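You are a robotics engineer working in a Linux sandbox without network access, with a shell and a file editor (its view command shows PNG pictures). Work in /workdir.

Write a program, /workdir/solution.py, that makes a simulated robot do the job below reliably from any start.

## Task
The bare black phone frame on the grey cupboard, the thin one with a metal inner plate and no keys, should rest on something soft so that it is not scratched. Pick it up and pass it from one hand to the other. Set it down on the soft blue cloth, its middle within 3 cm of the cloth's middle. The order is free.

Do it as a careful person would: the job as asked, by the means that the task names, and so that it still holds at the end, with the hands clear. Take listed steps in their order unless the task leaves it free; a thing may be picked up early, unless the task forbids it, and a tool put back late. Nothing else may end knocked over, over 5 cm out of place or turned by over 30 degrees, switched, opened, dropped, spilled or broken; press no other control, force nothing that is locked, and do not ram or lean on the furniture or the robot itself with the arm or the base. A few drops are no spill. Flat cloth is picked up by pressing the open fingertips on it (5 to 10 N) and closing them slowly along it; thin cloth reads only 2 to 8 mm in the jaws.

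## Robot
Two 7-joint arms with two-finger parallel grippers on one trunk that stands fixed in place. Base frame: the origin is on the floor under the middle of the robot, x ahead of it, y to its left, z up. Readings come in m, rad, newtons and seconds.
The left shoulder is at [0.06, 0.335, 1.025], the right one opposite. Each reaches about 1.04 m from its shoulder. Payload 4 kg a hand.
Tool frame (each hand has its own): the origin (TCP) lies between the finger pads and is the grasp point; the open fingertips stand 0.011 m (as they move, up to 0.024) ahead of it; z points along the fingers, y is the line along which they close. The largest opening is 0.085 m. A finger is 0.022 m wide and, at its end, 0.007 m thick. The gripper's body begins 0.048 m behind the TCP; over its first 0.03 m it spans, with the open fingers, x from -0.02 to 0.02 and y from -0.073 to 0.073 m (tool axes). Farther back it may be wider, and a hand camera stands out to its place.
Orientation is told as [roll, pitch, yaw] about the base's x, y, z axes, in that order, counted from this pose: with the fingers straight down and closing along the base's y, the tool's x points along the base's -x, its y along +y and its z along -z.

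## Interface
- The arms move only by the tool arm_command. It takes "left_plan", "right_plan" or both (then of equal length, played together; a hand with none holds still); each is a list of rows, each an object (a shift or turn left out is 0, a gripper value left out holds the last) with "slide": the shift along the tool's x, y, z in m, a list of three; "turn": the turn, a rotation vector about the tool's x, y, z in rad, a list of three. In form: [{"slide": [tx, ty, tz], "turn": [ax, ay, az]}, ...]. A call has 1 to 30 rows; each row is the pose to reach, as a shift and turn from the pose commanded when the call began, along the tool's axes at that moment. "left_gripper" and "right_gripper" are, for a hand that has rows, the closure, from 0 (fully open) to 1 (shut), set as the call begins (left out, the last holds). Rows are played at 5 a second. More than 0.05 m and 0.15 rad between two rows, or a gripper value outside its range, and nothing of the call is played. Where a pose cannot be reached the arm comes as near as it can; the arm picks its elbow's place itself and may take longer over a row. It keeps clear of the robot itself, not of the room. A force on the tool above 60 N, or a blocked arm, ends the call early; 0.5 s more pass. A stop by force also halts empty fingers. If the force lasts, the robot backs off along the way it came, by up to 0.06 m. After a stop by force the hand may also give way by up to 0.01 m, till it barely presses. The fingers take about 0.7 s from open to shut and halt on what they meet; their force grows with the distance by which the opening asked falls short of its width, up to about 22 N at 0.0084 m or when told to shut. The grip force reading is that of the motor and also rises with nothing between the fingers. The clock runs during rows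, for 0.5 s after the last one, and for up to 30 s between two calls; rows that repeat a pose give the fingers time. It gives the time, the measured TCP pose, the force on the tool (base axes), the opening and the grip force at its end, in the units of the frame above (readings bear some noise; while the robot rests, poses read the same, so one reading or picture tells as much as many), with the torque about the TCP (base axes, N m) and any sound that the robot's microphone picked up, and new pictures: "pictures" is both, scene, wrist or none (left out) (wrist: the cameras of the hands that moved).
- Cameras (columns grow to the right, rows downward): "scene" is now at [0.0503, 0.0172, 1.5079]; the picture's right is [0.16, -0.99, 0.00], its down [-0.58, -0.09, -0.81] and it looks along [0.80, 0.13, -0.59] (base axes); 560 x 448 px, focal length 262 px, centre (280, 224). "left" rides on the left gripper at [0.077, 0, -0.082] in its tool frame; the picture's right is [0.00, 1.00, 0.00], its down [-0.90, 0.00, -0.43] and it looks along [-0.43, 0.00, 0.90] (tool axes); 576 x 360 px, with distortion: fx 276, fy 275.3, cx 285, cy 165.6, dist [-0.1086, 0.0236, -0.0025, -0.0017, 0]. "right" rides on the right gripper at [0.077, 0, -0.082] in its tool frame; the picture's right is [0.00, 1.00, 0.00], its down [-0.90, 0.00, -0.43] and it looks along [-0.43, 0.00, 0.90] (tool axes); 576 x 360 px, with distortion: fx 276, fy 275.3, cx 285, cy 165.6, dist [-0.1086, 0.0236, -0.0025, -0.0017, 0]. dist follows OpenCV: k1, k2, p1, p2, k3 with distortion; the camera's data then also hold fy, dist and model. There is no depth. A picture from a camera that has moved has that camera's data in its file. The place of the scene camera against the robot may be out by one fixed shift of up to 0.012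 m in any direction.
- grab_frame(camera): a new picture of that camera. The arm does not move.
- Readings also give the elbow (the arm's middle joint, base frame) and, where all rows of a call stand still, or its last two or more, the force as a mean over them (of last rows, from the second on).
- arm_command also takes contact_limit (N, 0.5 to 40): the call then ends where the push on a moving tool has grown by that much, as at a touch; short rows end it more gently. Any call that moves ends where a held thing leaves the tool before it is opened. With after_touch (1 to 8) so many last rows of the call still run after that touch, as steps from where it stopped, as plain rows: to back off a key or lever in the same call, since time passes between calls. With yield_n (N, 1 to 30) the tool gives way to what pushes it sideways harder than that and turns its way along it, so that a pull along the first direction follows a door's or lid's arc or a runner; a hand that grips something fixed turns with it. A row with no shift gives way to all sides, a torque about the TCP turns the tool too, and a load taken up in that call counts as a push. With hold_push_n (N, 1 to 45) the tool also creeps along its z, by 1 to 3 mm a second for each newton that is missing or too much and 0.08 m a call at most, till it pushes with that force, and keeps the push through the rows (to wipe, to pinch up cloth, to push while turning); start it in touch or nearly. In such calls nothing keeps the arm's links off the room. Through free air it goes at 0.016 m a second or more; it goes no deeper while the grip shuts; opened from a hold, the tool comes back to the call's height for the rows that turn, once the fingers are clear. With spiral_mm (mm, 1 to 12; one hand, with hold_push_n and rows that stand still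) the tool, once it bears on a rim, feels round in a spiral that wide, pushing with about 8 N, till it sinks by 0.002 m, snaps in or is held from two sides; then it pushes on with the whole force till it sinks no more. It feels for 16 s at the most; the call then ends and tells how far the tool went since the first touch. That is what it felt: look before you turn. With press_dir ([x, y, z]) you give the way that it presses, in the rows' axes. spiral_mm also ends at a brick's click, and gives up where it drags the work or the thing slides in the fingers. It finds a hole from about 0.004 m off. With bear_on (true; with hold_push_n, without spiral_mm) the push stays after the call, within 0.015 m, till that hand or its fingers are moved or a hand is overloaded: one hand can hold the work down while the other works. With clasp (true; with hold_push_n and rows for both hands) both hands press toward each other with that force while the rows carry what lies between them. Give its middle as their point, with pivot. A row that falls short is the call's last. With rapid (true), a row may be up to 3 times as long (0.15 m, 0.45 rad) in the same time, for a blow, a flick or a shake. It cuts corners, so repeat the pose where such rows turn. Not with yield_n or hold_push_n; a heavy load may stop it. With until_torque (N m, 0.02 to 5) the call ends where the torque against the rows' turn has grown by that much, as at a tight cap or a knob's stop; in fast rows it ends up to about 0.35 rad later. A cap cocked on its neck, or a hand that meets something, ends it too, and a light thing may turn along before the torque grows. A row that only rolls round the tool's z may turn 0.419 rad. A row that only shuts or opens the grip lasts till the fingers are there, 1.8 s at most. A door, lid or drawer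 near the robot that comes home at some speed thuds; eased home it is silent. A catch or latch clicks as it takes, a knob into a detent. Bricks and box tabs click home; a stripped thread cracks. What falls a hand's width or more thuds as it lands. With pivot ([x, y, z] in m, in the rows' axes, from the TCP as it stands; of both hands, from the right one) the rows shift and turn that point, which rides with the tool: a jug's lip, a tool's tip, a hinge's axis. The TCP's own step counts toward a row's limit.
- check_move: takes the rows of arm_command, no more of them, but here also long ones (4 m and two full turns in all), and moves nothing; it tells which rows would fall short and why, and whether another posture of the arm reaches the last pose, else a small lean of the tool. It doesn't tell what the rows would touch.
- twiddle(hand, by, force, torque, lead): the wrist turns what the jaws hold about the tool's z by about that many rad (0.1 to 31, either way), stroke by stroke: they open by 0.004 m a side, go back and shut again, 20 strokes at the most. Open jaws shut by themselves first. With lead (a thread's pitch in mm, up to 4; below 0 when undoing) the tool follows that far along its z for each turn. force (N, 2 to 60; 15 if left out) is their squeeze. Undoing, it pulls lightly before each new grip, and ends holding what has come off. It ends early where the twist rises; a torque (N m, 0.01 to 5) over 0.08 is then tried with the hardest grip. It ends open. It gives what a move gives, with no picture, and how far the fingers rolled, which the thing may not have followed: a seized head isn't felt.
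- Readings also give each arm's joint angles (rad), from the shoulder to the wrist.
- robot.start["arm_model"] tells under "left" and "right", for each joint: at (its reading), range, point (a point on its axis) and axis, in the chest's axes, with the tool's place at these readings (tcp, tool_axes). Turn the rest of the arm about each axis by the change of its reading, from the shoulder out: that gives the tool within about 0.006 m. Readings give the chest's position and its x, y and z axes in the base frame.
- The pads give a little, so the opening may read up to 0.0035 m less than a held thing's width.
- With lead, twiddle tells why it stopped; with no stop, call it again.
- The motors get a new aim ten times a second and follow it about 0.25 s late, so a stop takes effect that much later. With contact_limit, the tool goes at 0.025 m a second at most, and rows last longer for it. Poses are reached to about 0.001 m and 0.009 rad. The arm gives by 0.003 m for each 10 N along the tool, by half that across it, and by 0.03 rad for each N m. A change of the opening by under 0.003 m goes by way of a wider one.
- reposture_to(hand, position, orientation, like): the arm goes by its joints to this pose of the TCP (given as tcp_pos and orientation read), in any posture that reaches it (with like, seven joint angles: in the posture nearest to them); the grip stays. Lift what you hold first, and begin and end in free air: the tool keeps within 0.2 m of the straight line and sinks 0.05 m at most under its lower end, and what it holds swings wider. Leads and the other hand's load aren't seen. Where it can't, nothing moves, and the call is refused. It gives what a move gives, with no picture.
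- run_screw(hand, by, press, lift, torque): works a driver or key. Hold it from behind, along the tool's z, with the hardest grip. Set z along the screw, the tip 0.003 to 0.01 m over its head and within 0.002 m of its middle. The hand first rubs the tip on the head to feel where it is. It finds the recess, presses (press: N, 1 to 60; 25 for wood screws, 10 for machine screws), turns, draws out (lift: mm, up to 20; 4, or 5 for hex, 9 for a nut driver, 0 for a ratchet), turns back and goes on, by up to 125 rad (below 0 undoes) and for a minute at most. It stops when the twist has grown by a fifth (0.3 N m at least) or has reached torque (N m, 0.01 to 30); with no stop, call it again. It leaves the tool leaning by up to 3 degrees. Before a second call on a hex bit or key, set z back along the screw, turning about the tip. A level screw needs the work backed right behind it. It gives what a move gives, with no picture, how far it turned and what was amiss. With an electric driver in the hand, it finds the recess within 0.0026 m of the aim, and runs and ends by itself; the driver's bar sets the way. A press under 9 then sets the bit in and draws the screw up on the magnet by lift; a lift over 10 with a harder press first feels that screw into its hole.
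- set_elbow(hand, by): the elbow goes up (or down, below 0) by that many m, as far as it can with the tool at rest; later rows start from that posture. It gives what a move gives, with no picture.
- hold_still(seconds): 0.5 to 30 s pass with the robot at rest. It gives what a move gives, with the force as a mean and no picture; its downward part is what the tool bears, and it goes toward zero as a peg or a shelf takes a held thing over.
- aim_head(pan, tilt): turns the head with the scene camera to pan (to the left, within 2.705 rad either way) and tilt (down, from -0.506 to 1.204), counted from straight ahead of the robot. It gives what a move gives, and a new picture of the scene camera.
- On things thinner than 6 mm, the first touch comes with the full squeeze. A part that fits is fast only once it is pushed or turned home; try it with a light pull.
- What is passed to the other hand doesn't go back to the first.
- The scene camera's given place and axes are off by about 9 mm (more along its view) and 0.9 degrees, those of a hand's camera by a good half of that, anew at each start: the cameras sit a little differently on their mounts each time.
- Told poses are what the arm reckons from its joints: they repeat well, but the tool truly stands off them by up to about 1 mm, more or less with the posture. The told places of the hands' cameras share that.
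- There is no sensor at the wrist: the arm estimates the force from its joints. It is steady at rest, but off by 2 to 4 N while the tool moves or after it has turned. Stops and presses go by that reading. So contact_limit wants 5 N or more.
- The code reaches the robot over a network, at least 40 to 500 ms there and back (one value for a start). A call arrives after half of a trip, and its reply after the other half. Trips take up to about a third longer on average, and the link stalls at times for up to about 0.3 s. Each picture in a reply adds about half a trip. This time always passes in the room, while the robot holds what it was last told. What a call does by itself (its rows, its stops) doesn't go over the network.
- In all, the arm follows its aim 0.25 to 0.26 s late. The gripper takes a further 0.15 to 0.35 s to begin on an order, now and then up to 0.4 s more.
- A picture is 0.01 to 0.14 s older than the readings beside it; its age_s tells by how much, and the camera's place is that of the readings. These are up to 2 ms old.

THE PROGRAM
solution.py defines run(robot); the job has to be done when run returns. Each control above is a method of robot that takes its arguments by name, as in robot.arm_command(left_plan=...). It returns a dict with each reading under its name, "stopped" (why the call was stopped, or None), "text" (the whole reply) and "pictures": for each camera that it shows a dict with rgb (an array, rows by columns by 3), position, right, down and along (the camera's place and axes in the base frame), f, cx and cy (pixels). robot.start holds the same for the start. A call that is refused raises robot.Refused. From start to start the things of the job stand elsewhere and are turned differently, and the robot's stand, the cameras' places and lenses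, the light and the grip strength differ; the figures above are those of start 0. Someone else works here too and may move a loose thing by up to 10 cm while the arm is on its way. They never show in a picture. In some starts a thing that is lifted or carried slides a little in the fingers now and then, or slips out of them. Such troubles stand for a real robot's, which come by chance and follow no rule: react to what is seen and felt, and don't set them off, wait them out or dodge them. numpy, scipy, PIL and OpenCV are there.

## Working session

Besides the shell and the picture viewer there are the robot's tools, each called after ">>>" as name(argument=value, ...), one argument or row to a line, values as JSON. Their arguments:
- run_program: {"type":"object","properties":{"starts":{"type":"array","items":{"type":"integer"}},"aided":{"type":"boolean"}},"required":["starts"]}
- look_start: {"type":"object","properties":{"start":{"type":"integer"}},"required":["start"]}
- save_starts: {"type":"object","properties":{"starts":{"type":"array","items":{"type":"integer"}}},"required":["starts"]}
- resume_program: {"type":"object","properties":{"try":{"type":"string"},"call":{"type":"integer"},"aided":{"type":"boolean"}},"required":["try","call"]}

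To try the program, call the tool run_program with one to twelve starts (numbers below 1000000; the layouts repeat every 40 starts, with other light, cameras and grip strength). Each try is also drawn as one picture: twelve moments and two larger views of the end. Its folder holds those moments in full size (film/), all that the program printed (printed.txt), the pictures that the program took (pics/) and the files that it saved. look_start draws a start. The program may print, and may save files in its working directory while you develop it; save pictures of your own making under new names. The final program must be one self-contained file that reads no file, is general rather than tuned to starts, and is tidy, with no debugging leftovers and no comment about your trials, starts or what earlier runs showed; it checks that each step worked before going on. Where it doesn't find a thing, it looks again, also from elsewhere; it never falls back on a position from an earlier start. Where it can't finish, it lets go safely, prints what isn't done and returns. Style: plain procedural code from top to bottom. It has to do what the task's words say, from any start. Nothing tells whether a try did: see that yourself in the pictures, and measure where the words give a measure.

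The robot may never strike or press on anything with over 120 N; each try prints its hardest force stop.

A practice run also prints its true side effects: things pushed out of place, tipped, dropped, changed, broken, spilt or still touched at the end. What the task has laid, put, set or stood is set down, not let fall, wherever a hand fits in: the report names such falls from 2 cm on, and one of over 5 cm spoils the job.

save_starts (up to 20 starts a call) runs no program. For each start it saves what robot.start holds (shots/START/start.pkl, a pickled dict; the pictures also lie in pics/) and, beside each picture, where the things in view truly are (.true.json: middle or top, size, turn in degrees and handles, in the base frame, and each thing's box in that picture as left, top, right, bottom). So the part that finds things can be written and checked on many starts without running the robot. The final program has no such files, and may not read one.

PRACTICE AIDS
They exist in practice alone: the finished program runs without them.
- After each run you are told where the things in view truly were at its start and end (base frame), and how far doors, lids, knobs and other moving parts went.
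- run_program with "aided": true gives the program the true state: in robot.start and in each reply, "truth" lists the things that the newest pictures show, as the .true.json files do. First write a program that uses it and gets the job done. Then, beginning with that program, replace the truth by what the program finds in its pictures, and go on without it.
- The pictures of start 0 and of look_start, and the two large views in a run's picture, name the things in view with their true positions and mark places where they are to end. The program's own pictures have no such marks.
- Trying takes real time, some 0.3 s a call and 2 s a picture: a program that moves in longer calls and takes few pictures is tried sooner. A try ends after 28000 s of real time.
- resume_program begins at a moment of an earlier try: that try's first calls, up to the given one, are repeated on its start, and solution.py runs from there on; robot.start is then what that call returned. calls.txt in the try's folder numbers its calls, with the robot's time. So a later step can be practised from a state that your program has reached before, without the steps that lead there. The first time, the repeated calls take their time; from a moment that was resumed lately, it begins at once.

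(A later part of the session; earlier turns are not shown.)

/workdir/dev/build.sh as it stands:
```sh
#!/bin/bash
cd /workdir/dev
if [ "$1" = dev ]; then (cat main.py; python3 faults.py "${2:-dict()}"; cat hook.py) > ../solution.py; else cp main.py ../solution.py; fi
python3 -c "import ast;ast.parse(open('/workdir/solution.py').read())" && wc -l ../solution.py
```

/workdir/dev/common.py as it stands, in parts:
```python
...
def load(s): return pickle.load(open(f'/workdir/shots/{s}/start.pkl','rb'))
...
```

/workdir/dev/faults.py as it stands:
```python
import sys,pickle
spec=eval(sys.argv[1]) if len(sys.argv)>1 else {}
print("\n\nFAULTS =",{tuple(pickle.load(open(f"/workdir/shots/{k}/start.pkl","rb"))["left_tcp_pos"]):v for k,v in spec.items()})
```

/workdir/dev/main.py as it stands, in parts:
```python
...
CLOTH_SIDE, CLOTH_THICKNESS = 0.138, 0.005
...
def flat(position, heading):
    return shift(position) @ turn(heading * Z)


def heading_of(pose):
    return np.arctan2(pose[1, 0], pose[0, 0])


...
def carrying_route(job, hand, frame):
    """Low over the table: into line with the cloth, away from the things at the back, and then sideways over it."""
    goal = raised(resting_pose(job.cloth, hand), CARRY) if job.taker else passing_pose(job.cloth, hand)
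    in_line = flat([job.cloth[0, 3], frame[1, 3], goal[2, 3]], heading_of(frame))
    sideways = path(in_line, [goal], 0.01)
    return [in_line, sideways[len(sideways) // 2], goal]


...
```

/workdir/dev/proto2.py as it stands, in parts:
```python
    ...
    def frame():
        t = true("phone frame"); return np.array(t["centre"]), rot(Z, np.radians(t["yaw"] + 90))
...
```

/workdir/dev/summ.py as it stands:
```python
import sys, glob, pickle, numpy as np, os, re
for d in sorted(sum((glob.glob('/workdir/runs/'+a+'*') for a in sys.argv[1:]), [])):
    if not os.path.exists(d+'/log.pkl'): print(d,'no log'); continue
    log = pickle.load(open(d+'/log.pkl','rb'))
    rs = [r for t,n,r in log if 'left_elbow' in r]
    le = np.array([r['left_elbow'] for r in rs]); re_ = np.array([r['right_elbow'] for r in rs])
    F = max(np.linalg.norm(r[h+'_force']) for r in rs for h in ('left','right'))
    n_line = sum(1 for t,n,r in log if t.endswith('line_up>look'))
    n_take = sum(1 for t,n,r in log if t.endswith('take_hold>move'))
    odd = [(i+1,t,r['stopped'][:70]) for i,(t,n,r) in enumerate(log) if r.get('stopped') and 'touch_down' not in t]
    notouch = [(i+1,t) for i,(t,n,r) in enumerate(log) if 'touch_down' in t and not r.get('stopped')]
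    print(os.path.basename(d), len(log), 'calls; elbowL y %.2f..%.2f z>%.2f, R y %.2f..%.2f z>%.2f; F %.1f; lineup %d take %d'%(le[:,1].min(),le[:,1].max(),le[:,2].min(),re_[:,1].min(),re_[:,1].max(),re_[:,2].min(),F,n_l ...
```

>>> run_program(
  starts=[16,13,37,39,36,28],
  aided=true,
)

```text
start 16: the program ran to its end; ended at 176 s after 101 calls; force stops 0; side effects: none; picture: runs/016_start16/film.png
truly, at the start (base frame, m): phone frame middle [0.672, -0.024, 0.803], turned -90.0 degrees; wiping cloth middle [0.674, -0.173, 0.803], its own corners [[0.6, -0.104, 0.805], [0.606, -0.241, 0.803], [0.743, -0.24, 0.803], [0.737, -0.102, 0.803]], 100% lying open; flat battery middle [0.7, 0.173, 0.802], turned -94.0 degrees; new battery middle [0.7, 0.263, 0.802], turned -84.0 degrees; steel dish middle [0.68, -0.34, 0.818], turned -90.0 degrees; speakers drawer middle [0.919, 0.115, 1.026], slid to -0.0 (shut 0.0, open 0.113); flex strips drawer middle [0.919, 0.115, 0.974], slid to 0.0 (shut 0.0, open 0.113); sim trays drawer middle [0.919, 0.204, 1.026], slid to 0.0 (shut 0.0, open 0.113); ports drawer middle [0.919, 0.204, 0.974], slid to 0.0 (shut 0.0, open 0.113); antennas drawer middle [0.919, 0.115, 0.922], slid to -0.0 (shut 0.0, open 0.113); mics drawer middle [0.919, 0.204, 0.922], slid to 0.0 (shut 0.0, open 0.113); buzzers drawer middle [0.919, 0.026, 1.026], slid to 0.0 (shut 0.0, open 0.113); shields drawer middle [0.919, 0.026, 0.974], slid to -0.0 (shut 0.0, open 0.113); lenses drawer middle [0.919, 0.115, 0.87], slid to -0.0 (shut 0.0, open 0.113); fuses drawer middle [0.919, 0.204, 0.87], slid to 0.0 (shut 0.0, open 0.113); sockets drawer middle [0.919, 0.026, 0.922], slid to -0.0 (shut 0.0, open 0.113)
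truly, at the end (base frame, m): phone frame middle [0.674, -0.172, 0.808], turned 90.0 degrees; wiping cloth middle [0.673, -0.173, 0.803], its own corners [[0.6, -0.104, 0.805], [0.606, -0.242, 0.803], [0.743, -0.24, 0.803], [0.737, -0.102, 0.803]], 100% lying open; flat battery middle [0.7, 0.173, 0.802], turned -94.0 degrees; steel dish middle [0.68, -0.34, 0.818], turned -90.0 degrees; new battery middle [0.7, 0.263, 0.802], turned -84.0 degrees; sim trays drawer middle [0.919, 0.204, 1.026], slid to 0.0 (shut 0.0, open 0.113); speakers drawer middle [0.919, 0.115, 1.026], slid to -0.0 (shut 0.0, open 0.113); ports drawer middle [0.919, 0.204, 0.974], slid to 0.0 (shut 0.0, open 0.113); flex strips drawer middle [0.919, 0.115, 0.974], slid to 0.0 (shut 0.0, open 0.113); mics drawer middle [0.919, 0.204, 0.922], slid to 0.0 (shut 0.0, open 0.113); antennas drawer middle [0.919, 0.115, 0.922], slid to -0.0 (shut 0.0, open 0.113); screws drawer middle [0.919, 0.293, 1.026], slid to 0.0 (shut 0.0, open 0.113); antenna board middle [0.915, 0.101, 0.914], turned -15.0 degrees; cameras drawer middle [0.919, 0.293, 0.974], slid to -0.0 (shut 0.0, open 0.113); buzzers drawer middle [0.919, 0.026, 1.026], slid to 0.0 (shut 0.0, open 0.113); shields drawer middle [0.919, 0.026, 0.974], slid to -0.0 (shut 0.0, open 0.113)
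truly, parts that move: speakers drawer slides from 0 (shut) to 113 (open) mm: -0 at the start, -0 to -0 on the way, -0 at the end; flex strips drawer slides from 0 (shut) to 113 (open) mm: 0 at the start, 0 to 0 on the way, 0 at the end; sim trays drawer slides from 0 (shut) to 113 (open) mm: 0 at the start, 0 to 0 on the way, 0 at the end; ports drawer slides from 0 (shut) to 113 (open) mm: 0 at the start, 0 to 0 on the way, 0 at the end; antennas drawer slides from 0 (shut) to 113 (open) mm: -0 at the start, -0 to -0 on the way, -0 at the end; mics drawer slides from 0 (shut) to 113 (open) mm: 0 at the start, 0 to 0 on the way, 0 at the end; buzzers drawer slides from 0 (shut) to 113 (open) mm: 0 at the start, 0 to 0 on the way, 0 at the end; shields drawer slides from 0 (shut) to 113 (open) mm: -0 at the start, -0 to -0 on the way, -0 at the end
FAULT ('pass_over>take_hold>move', 3, 0)
Setback: the frame is not in the left hand
Done: the frame changed hands and lies 0.6 cm from the cloth's middle.

start 13: the program ran to its end; ended at 110 s after 61 calls; force stops 0; side effects: none; picture: runs/016_start13/film.png
truly, at the start (base frame, m): phone frame middle [0.769, 0.038, 0.803], turned -90.0 degrees; wiping cloth middle [0.774, -0.173, 0.803], its own corners [[0.7, -0.104, 0.805], [0.706, -0.241, 0.803], [0.843, -0.24, 0.803], [0.837, -0.102, 0.803]], 100% lying open; steel dish middle [0.78, -0.34, 0.818], turned -90.0 degrees
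truly, at the end (base frame, m): phone frame middle [0.759, -0.171, 0.808], turned -177.0 degrees; wiping cloth middle [0.773, -0.174, 0.803], its own corners [[0.7, -0.105, 0.805], [0.706, -0.243, 0.803], [0.843, -0.242, 0.803], [0.837, -0.104, 0.803]], 100% lying open; steel dish middle [0.78, -0.34, 0.818], turned -90.0 degrees; flat battery middle [0.856, 0.21, 0.802], turned -94.0 degrees; new battery middle [0.856, 0.3, 0.802], turned -84.0 degrees; sim trays drawer middle [1.019, 0.204, 1.026], slid to 0.0 (shut 0.0, open 0.113); speakers drawer middle [1.019, 0.115, 1.026], slid to -0.0 (shut 0.0, open 0.113); ports drawer middle [1.019, 0.204, 0.974], slid to 0.0 (shut 0.0, open 0.113); flex strips drawer middle [1.019, 0.115, 0.974], slid to 0.0 (shut 0.0, open 0.113)
truly, parts that move: sim trays drawer slides from 0 (shut) to 113 (open) mm: 0 at the start, 0 to 0 on the way, 0 at the end; speakers drawer slides from 0 (shut) to 113 (open) mm: -0 at the start, -0 to -0 on the way, -0 at the end; ports drawer slides from 0 (shut) to 113 (open) mm: 0 at the start, 0 to 0 on the way, 0 at the end; flex strips drawer slides from 0 (shut) to 113 (open) mm: 0 at the start, 0 to 0 on the way, 0 at the end; sockets drawer slides from 0 (shut) to 113 (open) mm: -0 at the start, -0 to -0 on the way, -0 at the end; picks drawer slides from 0 (shut) to 113 (open) mm: 0 at the start, 0 to 0 on the way, 0 at the end; shields drawer slides from 0 (shut) to 113 (open) mm: -0 at the start, -0 to -0 on the way, -0 at the end; antennas drawer slides from 0 (shut) to 113 (open) mm: -0 at the start, -0 to -0 on the way, -0 at the end
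Setback: stopped in row 9 (left hand): the held thing left the tool; the commanded pose is now the measured one
FAULT ('pass_over>carry>move', 1, 0)
Setback: injected drop
Not done: the frame has not been passed from one hand to the other.
Not done: the frame is not known to have been set down on the middle of the cloth.

start 37: the program ran to its end; ended at 62 s after 34 calls; force stops 0; side effects: none; picture: runs/016_start37/film.png
truly, at the start (base frame, m): phone frame middle [0.72, 0.15, 0.803], turned -90.0 degrees; wiping cloth middle [0.724, -0.072, 0.803], its own corners [[0.65, -0.004, 0.805], [0.656, -0.141, 0.803], [0.793, -0.14, 0.803], [0.787, -0.002, 0.803]], 100% lying open; flat battery middle [0.75, 0.264, 0.802], turned -94.0 degrees; new battery middle [0.75, 0.354, 0.802], turned -84.0 degrees; steel dish middle [0.73, -0.24, 0.818], turned -90.0 degrees
truly, at the end (base frame, m): phone frame middle [0.707, -0.017, 0.808], turned -157.0 degrees; wiping cloth middle [0.724, -0.072, 0.803], its own corners [[0.65, -0.004, 0.805], [0.656, -0.141, 0.803], [0.793, -0.14, 0.803], [0.787, -0.002, 0.803]], 100% lying open; steel dish middle [0.73, -0.24, 0.818], turned -90.0 degrees; flat battery middle [0.75, 0.264, 0.802], turned -94.0 degrees; new battery middle [0.75, 0.354, 0.802], turned -84.0 degrees; buzzers drawer middle [0.969, 0.127, 1.026], slid to 0.0 (shut 0.0, open 0.113); speakers drawer middle [0.969, 0.216, 1.026], slid to -0.0 (shut 0.0, open 0.113); shields drawer middle [0.969, 0.127, 0.974], slid to -0.0 (shut 0.0, open 0.113); flex strips drawer middle [0.969, 0.216, 0.974], slid to 0.0 (shut 0.0, open 0.113); sockets drawer middle [0.969, 0.127, 0.922], slid to -0.0 (shut 0.0, open 0.113); antennas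 drawer middle [0.969, 0.216, 0.922], slid to -0.0 (shut 0.0, open 0.113); sim trays drawer middle [0.969, 0.305, 1.026], slid to 0.0 (shut 0.0, open 0.113); ports drawer middle [0.969, 0.305, 0.974], slid to 0.0 (shut 0.0, open 0.113); battery charger middle [0.89, -0.01, 0.813], turned -90.0 degrees; picks drawer middle [0.969, 0.127, 0.87], slid to 0.0 (shut 0.0, open 0.113); lenses drawer middle [0.969, 0.216, 0.87], slid to -0.0 (shut 0.0, open 0.113)
truly, parts that move: buzzers drawer slides from 0 (shut) to 113 (open) mm: 0 at the start, 0 to 0 on the way, 0 at the end; speakers drawer slides from 0 (shut) to 113 (open) mm: -0 at the start, -0 to -0 on the way, -0 at the end; shields drawer slides from 0 (shut) to 113 (open) mm: -0 at the start, -0 to -0 on the way, -0 at the end; flex strips drawer slides from 0 (shut) to 113 (open) mm: 0 at the start, 0 to 0 on the way, 0 at the end; sockets drawer slides from 0 (shut) to 113 (open) mm: -0 at the start, -0 to -0 on the way, -0 at the end; antennas drawer slides from 0 (shut) to 113 (open) mm: -0 at the start, -0 to -0 on the way, -0 at the end; sim trays drawer slides from 0 (shut) to 113 (open) mm: 0 at the start, 0 to 0 on the way, 0 at the end; ports drawer slides from 0 (shut) to 113 (open) mm: 0 at the start, 0 to 0 on the way, 0 at the end
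FAULT ('carry>move', 3, 0.5)
Setback: injected drop
Not done: the frame has not been passed from one hand to the other.
Not done: the frame is not known to have been set down on the middle of the cloth.

start 39: the program ran to its end; ended at 70 s after 36 calls; force stops 0; side effects: none; picture: runs/016_start39/film.png
truly, at the start (base frame, m): phone frame middle [0.736, -0.014, 0.803], turned -90.0 degrees; wiping cloth middle [0.724, -0.173, 0.803], its own corners [[0.65, -0.104, 0.805], [0.656, -0.241, 0.803], [0.793, -0.24, 0.803], [0.787, -0.102, 0.803]], 100% lying open; steel dish middle [0.73, -0.34, 0.818], turned -90.0 degrees; flat battery middle [0.82, 0.21, 0.802], turned -94.0 degrees; new battery middle [0.82, 0.3, 0.802], turned -84.0 degrees
truly, at the end (base frame, m): phone frame middle [0.716, -0.026, 0.803], turned -120.0 degrees; wiping cloth middle [0.724, -0.173, 0.803], its own corners [[0.65, -0.104, 0.805], [0.656, -0.241, 0.803], [0.793, -0.24, 0.803], [0.787, -0.102, 0.803]], 100% lying open; steel dish middle [0.73, -0.34, 0.818], turned -90.0 degrees; flat battery middle [0.82, 0.21, 0.802], turned -94.0 degrees; new battery middle [0.82, 0.3, 0.802], turned -84.0 degrees; sim trays drawer middle [0.969, 0.204, 1.026], slid to 0.0 (shut 0.0, open 0.113); speakers drawer middle [0.969, 0.115, 1.026], slid to -0.0 (shut 0.0, open 0.113); ports drawer middle [0.969, 0.204, 0.974], slid to 0.0 (shut 0.0, open 0.113); flex strips drawer middle [0.969, 0.115, 0.974], slid to 0.0 (shut 0.0, open 0.113); mics drawer middle [0.969, 0.204, 0.922], slid to 0.0 (shut 0.0, open 0.113); antennas drawer middle [0.969, 0.115, 0.922], slid to -0.0 (shut 0.0, open 0.113); screws drawer middle [0.969, 0.293, 1.026], slid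 to 0.0 (shut 0.0, open 0.113); cameras drawer middle [0.969, 0.293, 0.974], slid to -0.0 (shut 0.0, open 0.113); buzzers drawer middle [0.969, 0.026, 1.026], slid to 0.0 (shut 0.0, open 0.113); battery charger middle [0.89, -0.11, 0.813], turned -90.0 degrees; shields drawer middle [0.969, 0.026, 0.974], slid to -0.0 (shut 0.0, open 0.113)
truly, parts that move: sim trays drawer slides from 0 (shut) to 113 (open) mm: 0 at the start, 0 to 0 on the way, 0 at the end; speakers drawer slides from 0 (shut) to 113 (open) mm: -0 at the start, -0 to -0 on the way, -0 at the end; ports drawer slides from 0 (shut) to 113 (open) mm: 0 at the start, 0 to 0 on the way, 0 at the end; flex strips drawer slides from 0 (shut) to 113 (open) mm: 0 at the start, 0 to 0 on the way, 0 at the end; mics drawer slides from 0 (shut) to 113 (open) mm: 0 at the start, 0 to 0 on the way, 0 at the end; antennas drawer slides from 0 (shut) to 113 (open) mm: -0 at the start, -0 to -0 on the way, -0 at the end; screws drawer slides from 0 (shut) to 113 (open) mm: 0 at the start, 0 to 0 on the way, 0 at the end; cameras drawer slides from 0 (shut) to 113 (open) mm: -0 at the start, -0 to -0 on the way, -0 at the end
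FAULT ('carry>move', 2, 0.7)
Setback: injected drop
Not done: the frame has not been passed from one hand to the other.
Not done: the frame is not known to have been set down on the middle of the cloth.

start 36: the program ran to its end; ended at 147 s after 97 calls; force stops 0; side effects: none; picture: runs/016_start36/film.png
truly, at the start (base frame, m): phone frame middle [0.773, 0.05, 0.803], turned -90.0 degrees; wiping cloth middle [0.674, -0.123, 0.803], its own corners [[0.6, -0.054, 0.805], [0.606, -0.191, 0.803], [0.743, -0.19, 0.803], [0.737, -0.052, 0.803]], 100% lying open; steel dish middle [0.68, -0.29, 0.818], turned -90.0 degrees; flat battery middle [0.759, 0.26, 0.802], turned -94.0 degrees; new battery middle [0.759, 0.35, 0.802], turned -84.0 degrees; speakers drawer middle [0.919, 0.165, 1.026], slid to -0.0 (shut 0.0, open 0.113); flex strips drawer middle [0.919, 0.165, 0.974], slid to 0.0 (shut 0.0, open 0.113); sim trays drawer middle [0.919, 0.254, 1.026], slid to 0.0 (shut 0.0, open 0.113); ports drawer middle [0.919, 0.254, 0.974], slid to 0.0 (shut 0.0, open 0.113); antennas drawer middle [0.919, 0.165, 0.922], slid to -0.0 (shut 0.0, open 0.113); buzzers drawer middle [0.919, 0.076, 1.026], slid to 0.0 (shut 0.0, open 0.113); shields drawer middle [0.919, 0.076, 0.974], slid to -0.0 (shut 0.0, open 0.113); mics drawer middle [0.919, 0.254, 0.922], slid to 0.0 (shut 0.0, open 0.113); sockets drawer middle [0.919, 0.076, 0.922], slid to -0.0 (shut 0.0, open 0.113); lenses drawer middle [0.919, 0.165, 0.87], slid to -0.0 (shut 0.0, open 0.113); fuses drawer middle [0.919, 0.254, 0.87], slid to 0.0 (shut 0.0, open 0.113)
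truly, at the end (base frame, m): phone frame middle [0.674, -0.124, 0.808], turned 91.0 degrees; wiping cloth middle [0.673, -0.123, 0.803], its own corners [[0.6, -0.054, 0.805], [0.606, -0.192, 0.803], [0.743, -0.19, 0.803], [0.736, -0.052, 0.803]], 100% lying open; steel dish middle [0.68, -0.29, 0.818], turned -90.0 degrees; flat battery middle [0.759, 0.26, 0.802], turned -94.0 degrees; speakers drawer middle [0.919, 0.165, 1.026], slid to -0.0 (shut 0.0, open 0.113); new battery middle [0.759, 0.35, 0.802], turned -84.0 degrees; flex strips drawer middle [0.919, 0.165, 0.974], slid to 0.0 (shut 0.0, open 0.113); sim trays drawer middle [0.919, 0.254, 1.026], slid to 0.0 (shut 0.0, open 0.113); buzzers drawer middle [0.919, 0.076, 1.026], slid to 0.0 (shut 0.0, open 0.113); ports drawer middle [0.919, 0.254, 0.974], slid to 0.0 (shut 0.0, open 0.113); antenna board middle [0.915, 0.151, 0.914], turned -15.0 degrees; antennas drawer middle [0.919, 0.165, 0.922], slid to -0.0 (shut 0.0, open 0.113); shields drawer middle [0.919, 0.076, 0.974], slid to -0.0 (shut 0.0, open 0.113); mics drawer middle [0.919, 0.254, 0.922], slid to 0.0 (shut 0.0, open 0.113); sockets drawer middle [0.919, 0.076, 0.922], slid to -0.0 (shut 0.0, open 0.113); lenses drawer middle [0.919, 0.165, 0.87], slid to -0.0 (shut 0.0, open 0.113)
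truly, parts that move: speakers drawer slides from 0 (shut) to 113 (open) mm: -0 at the start, -0 to -0 on the way, -0 at the end; flex strips drawer slides from 0 (shut) to 113 (open) mm: 0 at the start, 0 to 0 on the way, 0 at the end; sim trays drawer slides from 0 (shut) to 113 (open) mm: 0 at the start, 0 to 0 on the way, 0 at the end; ports drawer slides from 0 (shut) to 113 (open) mm: 0 at the start, 0 to 0 on the way, 0 at the end; antennas drawer slides from 0 (shut) to 113 (open) mm: -0 at the start, -0 to -0 on the way, -0 at the end; buzzers drawer slides from 0 (shut) to 113 (open) mm: 0 at the start, 0 to 0 on the way, 0 at the end; shields drawer slides from 0 (shut) to 113 (open) mm: -0 at the start, -0 to -0 on the way, -0 at the end; mics drawer slides from 0 (shut) to 113 (open) mm: 0 at the start, 0 to 0 on the way, 0 at the end
FAULT ('pass_over>take_hold>move', 1, 0)
Setback: the frame is not in the left hand
Done: the frame changed hands and lies 0.7 cm from the cloth's middle.

start 28: the program ran to its end; ended at 79 s after 38 calls; force stops 0; side effects: none; picture: runs/016_start28/film.png
truly, at the start (base frame, m): phone frame middle [0.77, 0.118, 0.803], turned -90.0 degrees; wiping cloth middle [0.774, -0.073, 0.803], its own corners [[0.7, -0.004, 0.805], [0.706, -0.141, 0.803], [0.843, -0.14, 0.803], [0.837, -0.002, 0.803]], 100% lying open; steel dish middle [0.78, -0.24, 0.818], turned -90.0 degrees; flat battery middle [0.8, 0.352, 0.802], turned -94.0 degrees; new battery middle [0.8, 0.442, 0.802], turned -84.0 degrees
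truly, at the end (base frame, m): phone frame middle [0.756, 0.031, 0.806], turned -143.0 degrees; wiping cloth middle [0.774, -0.073, 0.803], its own corners [[0.7, -0.004, 0.805], [0.706, -0.141, 0.803], [0.843, -0.14, 0.803], [0.837, -0.002, 0.803]], 100% lying open; steel dish middle [0.78, -0.24, 0.818], turned -90.0 degrees; flat battery middle [0.8, 0.352, 0.802], turned -94.0 degrees; buzzers drawer middle [1.019, 0.126, 1.026], slid to 0.0 (shut 0.0, open 0.113); speakers drawer middle [1.019, 0.215, 1.026], slid to -0.0 (shut 0.0, open 0.113); shields drawer middle [1.019, 0.126, 0.974], slid to -0.0 (shut 0.0, open 0.113); flex strips drawer middle [1.019, 0.215, 0.974], slid to 0.0 (shut 0.0, open 0.113)
truly, parts that move: buzzers drawer slides from 0 (shut) to 113 (open) mm: 0 at the start, 0 to 0 on the way, 0 at the end; speakers drawer slides from 0 (shut) to 113 (open) mm: -0 at the start, -0 to -0 on the way, -0 at the end; shields drawer slides from 0 (shut) to 113 (open) mm: -0 at the start, -0 to -0 on the way, -0 at the end; flex strips drawer slides from 0 (shut) to 113 (open) mm: 0 at the start, 0 to 0 on the way, 0 at the end; sockets drawer slides from 0 (shut) to 113 (open) mm: -0 at the start, -0 to -0 on the way, -0 at the end; picks drawer slides from 0 (shut) to 113 (open) mm: 0 at the start, 0 to 0 on the way, 0 at the end; antennas drawer slides from 0 (shut) to 113 (open) mm: -0 at the start, -0 to -0 on the way, -0 at the end; odds drawer slides from 0 (shut) to 113 (open) mm: -0 at the start, -0 to -0 on the way, -0 at the end
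FAULT ('carry>move', 3, 0.2)
Setback: injected drop
Not done: the frame has not been passed from one hand to the other.
Not done: the frame is not known to have been set down on the middle of the cloth.
```

```bash
cd /workdir && sed -i 's/stopped="injected drop"/stopped="injected: the held thing left the tool"/' dev/hook.py && grep -n "injected" dev/hook.py && grep -n "Knock\|ACROSS\|HARMLESS" dev/main.py && python3 dev/summ.py 016_start16 016_start36 && dev/build.sh dev '{13:[("pass_over>carry>move",1,0)], 37:[("carry>move",3,0.5)], 39:[("carry>move",2,0.7)], 28:[("carry>move",3,0.2)]}'
```

```text
30:                    if rows: r = dict(r, stopped="injected: the held thing left the tool")
38:ACROSS = {"left": [0.4, 0.9, 0.2, 1.2, 1.9, -0.9, -1.1], "right": [-0.2, 0.9, 0.0, 1.1, 2.2, -1.2, -0.8]}
44:HARMLESS_STOPS = ("as much as was asked", "left the tool")  # a light touch, a lost hold
51:class Knock(Setback):
365:    if stopped and not any(words in stopped for words in HARMLESS_STOPS):
366:        raise Knock(stopped)
515:            for start, like in ((post(hand), POSTS[hand][2]), (raised(route[0], 0.06), ACROSS[hand])):
597:            if not tries_left or not holds(job, giver) or isinstance(setback, Knock):
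700:            if isinstance(setback, Knock):
016_start16 99 calls; elbowL y -0.00..0.37 z>1.19, R y -0.51..-0.16 z>1.29; F 4.4; lineup 6 take 6  
016_start36 95 calls; elbowL y 0.04..0.36 z>1.23, R y -0.44..-0.12 z>1.30; F 6.1; lineup 6 take 4  
762 ../solution.py
```

>>> run_program(
  starts=[13,37,39,28],
  aided=true,
)

```text
start 13: the program ran to its end; ended at 151 s after 60 calls; force stops 0; side effects: none; picture: runs/017_start13/film.png
truly, at the start (base frame, m): phone frame middle [0.769, 0.038, 0.803], turned -90.0 degrees; wiping cloth middle [0.774, -0.173, 0.803], its own corners [[0.7, -0.104, 0.805], [0.706, -0.241, 0.803], [0.843, -0.24, 0.803], [0.837, -0.102, 0.803]], 100% lying open; steel dish middle [0.78, -0.34, 0.818], turned -90.0 degrees
truly, at the end (base frame, m): phone frame middle [0.757, -0.169, 0.808], turned -177.0 degrees; wiping cloth middle [0.774, -0.173, 0.803], its own corners [[0.7, -0.104, 0.805], [0.706, -0.241, 0.803], [0.843, -0.24, 0.803], [0.837, -0.102, 0.803]], 100% lying open; steel dish middle [0.78, -0.34, 0.818], turned -90.0 degrees; flat battery middle [0.856, 0.21, 0.802], turned -94.0 degrees; new battery middle [0.856, 0.3, 0.802], turned -84.0 degrees; sim trays drawer middle [1.019, 0.204, 1.026], slid to 0.0 (shut 0.0, open 0.113); speakers drawer middle [1.019, 0.115, 1.026], slid to -0.0 (shut 0.0, open 0.113); ports drawer middle [1.019, 0.204, 0.974], slid to 0.0 (shut 0.0, open 0.113); flex strips drawer middle [1.019, 0.115, 0.974], slid to 0.0 (shut 0.0, open 0.113)
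truly, parts that move: sim trays drawer slides from 0 (shut) to 113 (open) mm: 0 at the start, 0 to 0 on the way, 0 at the end; speakers drawer slides from 0 (shut) to 113 (open) mm: -0 at the start, -0 to -0 on the way, -0 at the end; ports drawer slides from 0 (shut) to 113 (open) mm: 0 at the start, 0 to 0 on the way, 0 at the end; flex strips drawer slides from 0 (shut) to 113 (open) mm: 0 at the start, 0 to 0 on the way, 0 at the end; sockets drawer slides from 0 (shut) to 113 (open) mm: -0 at the start, -0 to -0 on the way, -0 at the end; picks drawer slides from 0 (shut) to 113 (open) mm: 0 at the start, 0 to 0 on the way, 0 at the end; shields drawer slides from 0 (shut) to 113 (open) mm: -0 at the start, -0 to -0 on the way, -0 at the end; antennas drawer slides from 0 (shut) to 113 (open) mm: -0 at the start, -0 to -0 on the way, -0 at the end
FAULT ('pass_over>carry>move', 1, 0)
Setback: injected: the held thing left the tool
Setback: the frame lies out of reach
Setback: it found no way there; nothing moved
Setback: the frame lies out of reach
Setback: the frame lies out of reach
Setback: it found no way there; nothing moved
Setback: it found no way there; nothing moved
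Setback: it found no way there; nothing moved
Setback: the frame lies out of reach
Setback: the frame lies out of reach
Not done: the frame has not been passed from one hand to the other.
Not done: the frame is not known to have been set down on the middle of the cloth.

start 37: the program ran to its end; ended at 140 s after 94 calls; force stops 0; side effects: none; picture: runs/017_start37/film.png
truly, at the start (base frame, m): phone frame middle [0.72, 0.15, 0.803], turned -90.0 degrees; wiping cloth middle [0.724, -0.072, 0.803], its own corners [[0.65, -0.004, 0.805], [0.656, -0.141, 0.803], [0.793, -0.14, 0.803], [0.787, -0.002, 0.803]], 100% lying open; flat battery middle [0.75, 0.264, 0.802], turned -94.0 degrees; new battery middle [0.75, 0.354, 0.802], turned -84.0 degrees; steel dish middle [0.73, -0.24, 0.818], turned -90.0 degrees
truly, at the end (base frame, m): phone frame middle [0.725, -0.073, 0.808], turned 90.0 degrees; wiping cloth middle [0.723, -0.072, 0.803], its own corners [[0.649, -0.003, 0.805], [0.655, -0.141, 0.803], [0.792, -0.139, 0.803], [0.786, -0.002, 0.803]], 100% lying open; steel dish middle [0.73, -0.24, 0.818], turned -90.0 degrees; flat battery middle [0.75, 0.264, 0.802], turned -94.0 degrees; new battery middle [0.75, 0.354, 0.802], turned -84.0 degrees; buzzers drawer middle [0.969, 0.127, 1.026], slid to 0.0 (shut 0.0, open 0.113); speakers drawer middle [0.969, 0.216, 1.026], slid to -0.0 (shut 0.0, open 0.113); shields drawer middle [0.969, 0.127, 0.974], slid to -0.0 (shut 0.0, open 0.113); flex strips drawer middle [0.969, 0.216, 0.974], slid to 0.0 (shut 0.0, open 0.113); sockets drawer middle [0.969, 0.127, 0.922], slid to -0.0 (shut 0.0, open 0.113); antennas drawer middle [0.969, 0.216, 0.922], slid to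 -0.0 (shut 0.0, open 0.113); sim trays drawer middle [0.969, 0.305, 1.026], slid to 0.0 (shut 0.0, open 0.113); ports drawer middle [0.969, 0.305, 0.974], slid to 0.0 (shut 0.0, open 0.113); battery charger middle [0.89, -0.01, 0.813], turned -90.0 degrees; picks drawer middle [0.969, 0.127, 0.87], slid to 0.0 (shut 0.0, open 0.113); lenses drawer middle [0.969, 0.216, 0.87], slid to -0.0 (shut 0.0, open 0.113)
truly, parts that move: buzzers drawer slides from 0 (shut) to 113 (open) mm: 0 at the start, 0 to 0 on the way, 0 at the end; speakers drawer slides from 0 (shut) to 113 (open) mm: -0 at the start, -0 to -0 on the way, -0 at the end; shields drawer slides from 0 (shut) to 113 (open) mm: -0 at the start, -0 to -0 on the way, -0 at the end; flex strips drawer slides from 0 (shut) to 113 (open) mm: 0 at the start, 0 to 0 on the way, 0 at the end; sockets drawer slides from 0 (shut) to 113 (open) mm: -0 at the start, -0 to -0 on the way, -0 at the end; antennas drawer slides from 0 (shut) to 113 (open) mm: -0 at the start, -0 to -0 on the way, -0 at the end; sim trays drawer slides from 0 (shut) to 113 (open) mm: 0 at the start, 0 to 0 on the way, 0 at the end; ports drawer slides from 0 (shut) to 113 (open) mm: 0 at the start, 0 to 0 on the way, 0 at the end
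FAULT ('carry>move', 3, 0.5)
Setback: injected: the held thing left the tool
Done: the frame changed hands and lies 0.1 cm from the cloth's middle.

start 39: the program ran to its end; ended at 145 s after 91 calls; force stops 0; side effects: none; picture: runs/017_start39/film.png
truly, at the start (base frame, m): phone frame middle [0.736, -0.014, 0.803], turned -90.0 degrees; wiping cloth middle [0.724, -0.173, 0.803], its own corners [[0.65, -0.104, 0.805], [0.656, -0.241, 0.803], [0.793, -0.24, 0.803], [0.787, -0.102, 0.803]], 100% lying open; steel dish middle [0.73, -0.34, 0.818], turned -90.0 degrees; flat battery middle [0.82, 0.21, 0.802], turned -94.0 degrees; new battery middle [0.82, 0.3, 0.802], turned -84.0 degrees
truly, at the end (base frame, m): phone frame middle [0.725, -0.173, 0.808], turned 90.0 degrees; wiping cloth middle [0.722, -0.172, 0.803], its own corners [[0.649, -0.104, 0.805], [0.655, -0.241, 0.803], [0.792, -0.24, 0.803], [0.787, -0.102, 0.803]], 100% lying open; steel dish middle [0.73, -0.34, 0.818], turned -90.0 degrees; flat battery middle [0.82, 0.21, 0.802], turned -94.0 degrees; new battery middle [0.82, 0.3, 0.802], turned -84.0 degrees; sim trays drawer middle [0.969, 0.204, 1.026], slid to 0.0 (shut 0.0, open 0.113); speakers drawer middle [0.969, 0.115, 1.026], slid to -0.0 (shut 0.0, open 0.113); ports drawer middle [0.969, 0.204, 0.974], slid to 0.0 (shut 0.0, open 0.113); flex strips drawer middle [0.969, 0.115, 0.974], slid to 0.0 (shut 0.0, open 0.113); mics drawer middle [0.969, 0.204, 0.922], slid to 0.0 (shut 0.0, open 0.113); antennas drawer middle [0.969, 0.115, 0.922], slid to -0.0 (shut 0.0, open 0.113); screws drawer middle [0.969, 0.293, 1.026], slid to 0.0 (shut 0.0, open 0.113); cameras drawer middle [0.969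, 0.293, 0.974], slid to -0.0 (shut 0.0, open 0.113); buzzers drawer middle [0.969, 0.026, 1.026], slid to 0.0 (shut 0.0, open 0.113); battery charger middle [0.89, -0.11, 0.813], turned -90.0 degrees; shields drawer middle [0.969, 0.026, 0.974], slid to -0.0 (shut 0.0, open 0.113)
truly, parts that move: sim trays drawer slides from 0 (shut) to 113 (open) mm: 0 at the start, 0 to 0 on the way, 0 at the end; speakers drawer slides from 0 (shut) to 113 (open) mm: -0 at the start, -0 to -0 on the way, -0 at the end; ports drawer slides from 0 (shut) to 113 (open) mm: 0 at the start, 0 to 0 on the way, 0 at the end; flex strips drawer slides from 0 (shut) to 113 (open) mm: 0 at the start, 0 to 0 on the way, 0 at the end; mics drawer slides from 0 (shut) to 113 (open) mm: 0 at the start, 0 to 0 on the way, 0 at the end; antennas drawer slides from 0 (shut) to 113 (open) mm: -0 at the start, -0 to -0 on the way, -0 at the end; screws drawer slides from 0 (shut) to 113 (open) mm: 0 at the start, 0 to 0 on the way, 0 at the end; cameras drawer slides from 0 (shut) to 113 (open) mm: -0 at the start, -0 to -0 on the way, -0 at the end
FAULT ('carry>move', 2, 0.7)
Setback: injected: the held thing left the tool
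Done: the frame changed hands and lies 0.3 cm from the cloth's middle.

start 28: the program ran to its end; ended at 231 s after 133 calls; force stops 0; side effects: none; picture: runs/017_start28/film.png
truly, at the start (base frame, m): phone frame middle [0.77, 0.118, 0.803], turned -90.0 degrees; wiping cloth middle [0.774, -0.073, 0.803], its own corners [[0.7, -0.004, 0.805], [0.706, -0.141, 0.803], [0.843, -0.14, 0.803], [0.837, -0.002, 0.803]], 100% lying open; steel dish middle [0.78, -0.24, 0.818], turned -90.0 degrees; flat battery middle [0.8, 0.352, 0.802], turned -94.0 degrees; new battery middle [0.8, 0.442, 0.802], turned -84.0 degrees
truly, at the end (base frame, m): phone frame middle [0.774, -0.074, 0.808], turned 90.0 degrees; wiping cloth middle [0.773, -0.072, 0.803], its own corners [[0.7, -0.004, 0.805], [0.706, -0.141, 0.803], [0.843, -0.139, 0.803], [0.837, -0.002, 0.803]], 100% lying open; steel dish middle [0.78, -0.24, 0.818], turned -90.0 degrees; flat battery middle [0.8, 0.352, 0.802], turned -94.0 degrees; new battery middle [0.8, 0.442, 0.802], turned -84.0 degrees; buzzers drawer middle [1.019, 0.126, 1.026], slid to 0.0 (shut 0.0, open 0.113); speakers drawer middle [1.019, 0.215, 1.026], slid to -0.0 (shut 0.0, open 0.113); shields drawer middle [1.019, 0.126, 0.974], slid to -0.0 (shut 0.0, open 0.113); flex strips drawer middle [1.019, 0.215, 0.974], slid to 0.0 (shut 0.0, open 0.113)
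truly, parts that move: buzzers drawer slides from 0 (shut) to 113 (open) mm: 0 at the start, 0 to 0 on the way, 0 at the end; speakers drawer slides from 0 (shut) to 113 (open) mm: -0 at the start, -0 to -0 on the way, -0 at the end; shields drawer slides from 0 (shut) to 113 (open) mm: -0 at the start, -0 to -0 on the way, -0 at the end; flex strips drawer slides from 0 (shut) to 113 (open) mm: 0 at the start, 0 to 0 on the way, 0 at the end; sockets drawer slides from 0 (shut) to 113 (open) mm: -0 at the start, -0 to -0 on the way, -0 at the end; picks drawer slides from 0 (shut) to 113 (open) mm: 0 at the start, 0 to 0 on the way, 0 at the end; antennas drawer slides from 0 (shut) to 113 (open) mm: -0 at the start, -0 to -0 on the way, -0 at the end; odds drawer slides from 0 (shut) to 113 (open) mm: -0 at the start, -0 to -0 on the way, -0 at the end
Setback: stopped in row 10 (left hand): the held thing left the tool; the commanded pose is now the measured one
Setback: stopped in row 10 (left hand): the held thing left the tool; the commanded pose is now the measured one
FAULT ('carry>move', 3, 0.2)
Setback: injected: the held thing left the tool
Done: the frame changed hands and lies 0.8 cm from the cloth's middle.
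```

```bash
cd /workdir/dev && python3 summ.py 017 && grep -n "find_lying_frame\|take_posture" ../runs/017_start13/notes.txt | tail -8 && cat > r8.py <<'E'
from r7 import *
if __name__=='__main__':
    with Pool(2) as p:
        for cy in (-0.173,-0.123):
          for x in (0.757,0.747,0.742):
            print(cy,x,*p.map(cell,[(0.774,cy,x,cy+0.003,h,None) for h in (-80,-84,-87,-90,-93)]))
E
time python3 r8.py; cat ../shots/13/pics/*scene*.true.json | python3 -c "
import json,sys
t=json.load(sys.stdin); t=t if isinstance(t,list) else t.get('things',t)
print([x['name'] for x in t][:40])"
```

```text
017_start13 55 calls; elbowL y 0.05..0.35 z>1.21, R y -0.47..-0.34 z>1.37; F 4.6; lineup 3 take 0 [(31, 'pass_over>carry>move', 'injected: the held thing left the tool')] 
017_start28 131 calls; elbowL y 0.10..0.46 z>1.24, R y -0.42..-0.06 z>1.24; F 4.3; lineup 14 take 3 [(25, 'pick_up>move', 'stopped in row 10 (left hand): the held thing left the tool; the comma'), (44, 'pick_up>move', 'stopped in row 10 (left hand): the held thing left the tool; the comma'), (71, 'carry>move', 'injected: the held thing left the tool')] 
017_start37 92 calls; elbowL y 0.10..0.38 z>1.26, R y -0.35..-0.07 z>1.27; F 6.3; lineup 8 take 3 [(32, 'carry>move', 'injected: the held thing left the tool')] [(47, 'pick_up>touch_down')]
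017_start39 89 calls; elbowL y 0.04..0.37 z>1.09, R y -0.41..-0.15 z>1.26; F 5.9; lineup 8 take 3 [(30, 'carry>move', 'injected: the held thing left the tool')] 
60:      -> find_lying_frame  ([0.7567, -0.1733, 0.8069], [0.0, -0.0, -87.6])
64:      -> find_lying_frame  ([0.7566, -0.1731, 0.8071], [0.1, 0.0, -87.5])
68:      -> find_lying_frame  ([0.7567, -0.1731, 0.807], [-0.1, 0.0, -87.4])
72:      -> find_lying_frame  ([0.7563, -0.1725, 0.8077], [-0.3, 0.1, -87.4])
76:      -> find_lying_frame  ([0.7568, -0.1735, 0.8066], [0.1, -0.0, -87.4])
80:      -> find_lying_frame  ([0.757, -0.1739, 0.8063], [0.2, -0.1, -87.4])
84:      -> find_lying_frame  ([0.7572, -0.1742, 0.806], [0.1, -0.1, -87.5])
88:      -> find_lying_frame  ([0.7567, -0.1733, 0.8069], [0.0, -0.1, -87.7])
-0.173 0.757 lX 0.4l    lX 0.9l       ----    rp 0.4l!   rp 0.2o!  
-0.173 0.747 lX 0.4r    lX 0.6l    rX 1.9j!   rp 0.4l!   rp 0.2o!  
-0.173 0.742 lX 0.4r    lX 0.5l    rX 1.9j!   rp 0.4l!   rp 0.2o!  
-0.123 0.757 lX 0.0e    lX 0.4l    lX 0.8l    rp 0.2l!   rp 0.2o!  
-0.123 0.747 lX 0.1r    lX 0.2l    lX 0.6l    rp 0.2o!   rp 0.2o!  
-0.123 0.742 lX 0.1r    lX 0.1r    lX 0.4l    rp 0.2o!   rp 0.2o!  
['phone frame', 'wiping cloth', 'steel dish']
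real	0m39.436s
user	1m14.336s
sys	0m0.068s
```

View /workdir/runs/017_start13/film.png

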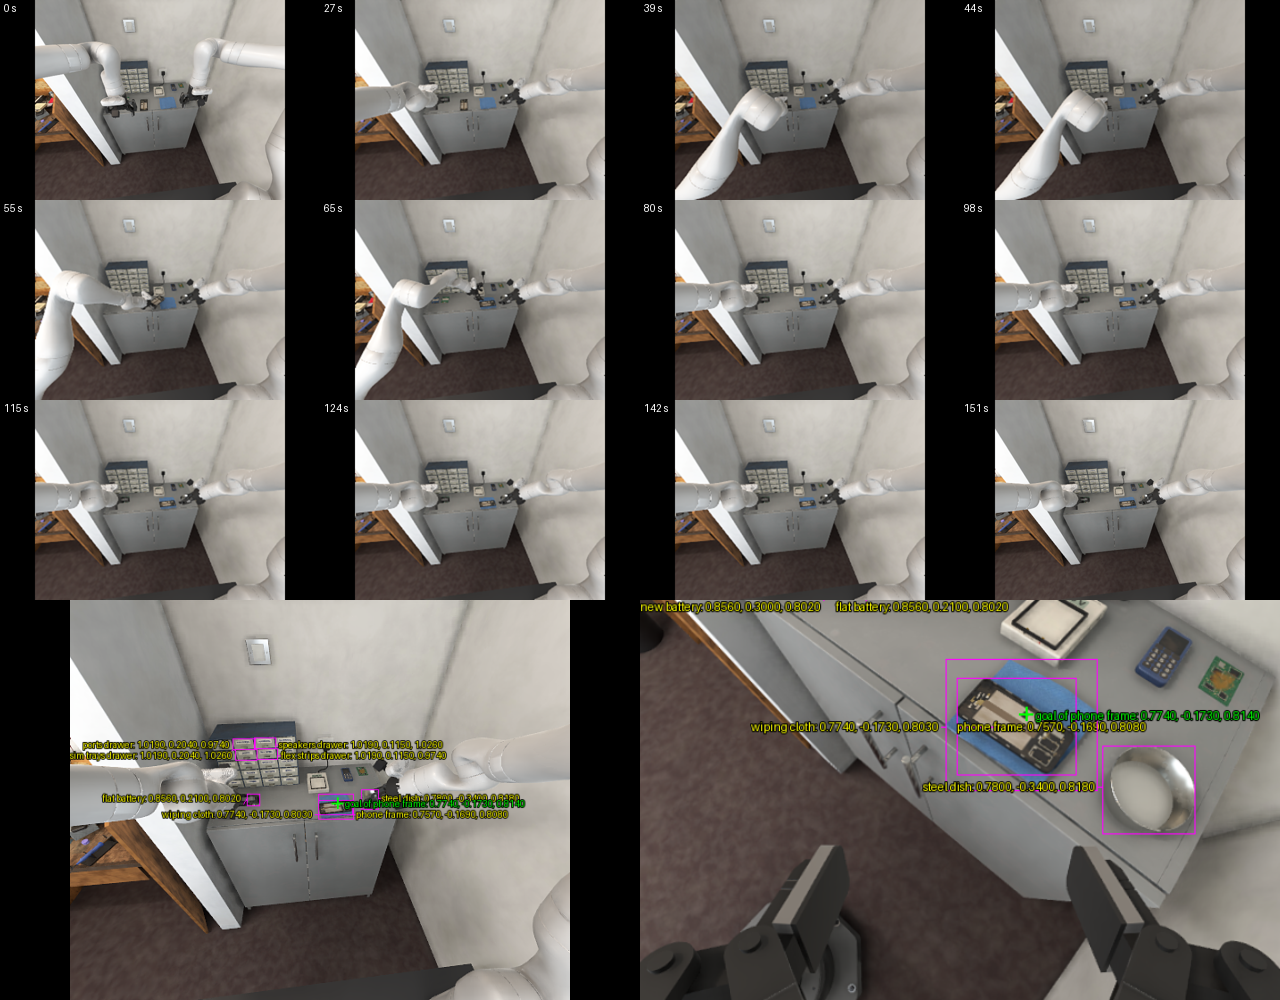

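```bash
cd /workdir/dev && python3 - <<'E'
s=open('main.py').read()
a='''    in_line = flat([job.cloth[0, 3], frame[1, 3], goal[2, 3]], heading_of(frame))
'''
b='''    if norm((frame - goal)[:2, 3]) < CLOTH_SIDE / 2:
        return [goal]
'''+a
assert s.count(a)==1
open('main.py','w').write(s.replace(a,b))
E
sed -i 's/for x in (0.757,0.747,0.742)/for x in (0.757,0.750)/; s/for cy in (-0.173,-0.123)/for cy in (-0.173,)/' r8.py; time python3 r8.py
grep -n "el \[[0-9.]*, 0.4[0-9]*," ../runs/017_start28/notes.txt | cut -c1-200; grep -n "el \[[0-9.]*, [0-9.]*, 1.\(0\|1[0-5]\)" ../runs/017_start39/notes.txt | cut -c1-200; grep -n "find_lying" ../runs/017_start28/notes.txt | cut -c1-110 | awk 'NR%3==1'
```

```text
-0.173 0.757 lX 0.4l    lX 0.9l    lX 1.4l    rp 0.4l!   rp 0.2o!  
-0.173 0.75 lX 0.4r    lX 0.7l    lX 1.2l    rp 0.2l!   rp 0.2o!  
1:1 go_to_posts>move left t 1.1 [0.4198, 0.2204, 1.0503] w 0.0851 F [2.0, 0.6, -2.2] el [0.21, 0.45, 1.4] 
80:56 carry>move left t 97.0 [0.7011, -0.12, 0.8594] w 0.068 F [0.1, -2.6, -1.3] el [0.48, 0.37, 1.09] 
84:59 pass_over>carry>move left t 99.2 [0.701, -0.1191, 0.859] w 0.068 F [0.9, -2.3, 0.7] el [0.48, 0.37, 1.09] 
97:68 pass_over>set_fingers left t 110.4 [0.7015, -0.1188, 0.8592] w 0.0848 F [0.2, -1.1, -2.8] el [0.48, 0.37, 1.09] 
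98:69 pass_over>withdraw>move left t 111.9 [0.7018, -0.1185, 0.9246] w 0.0848 F [-0.5, -0.9, -0.4] el [0.47, 0.36, 1.12] 
99:70 pass_over>withdraw>set_fingers left t 112.8 [0.7018, -0.1185, 0.9247] w 0.0848 F [0.4, -2.1, 0.9] el [0.47, 0.36, 1.12] 
10:      -> find_lying_frame  ([0.771, 0.1226, 0.8022], [0.7, 0.7, 0.7])
20:      -> find_lying_frame  ([0.8186, 0.1624, 0.8029], [-0.4, 0.1, 0.1])
29:      -> find_lying_frame  ([0.8188, 0.1611, 0.8031], [1.3, 0.2, 0.0])
49:      -> find_lying_frame  ([0.7916, 0.1609, 0.8032], [0.6, -0.0, 0.6])
68:      -> find_lying_frame  ([0.7627, 0.1631, 0.803], [-0.3, 0.7, -0.1])
79:      -> find_lying_frame  ([0.7619, 0.1595, 0.803], [0.8, -0.0, 0.2])
112:      -> find_lying_frame  ([0.7558, 0.0231, 0.8066], [0.1, -2.1, -53.3])
121:      -> find_lying_frame  ([0.7548, 0.0222, 0.8064], [-1.1, -2.4, -53.3])
real	0m9.451s
user	0m16.952s
sys	0m0.053s
```

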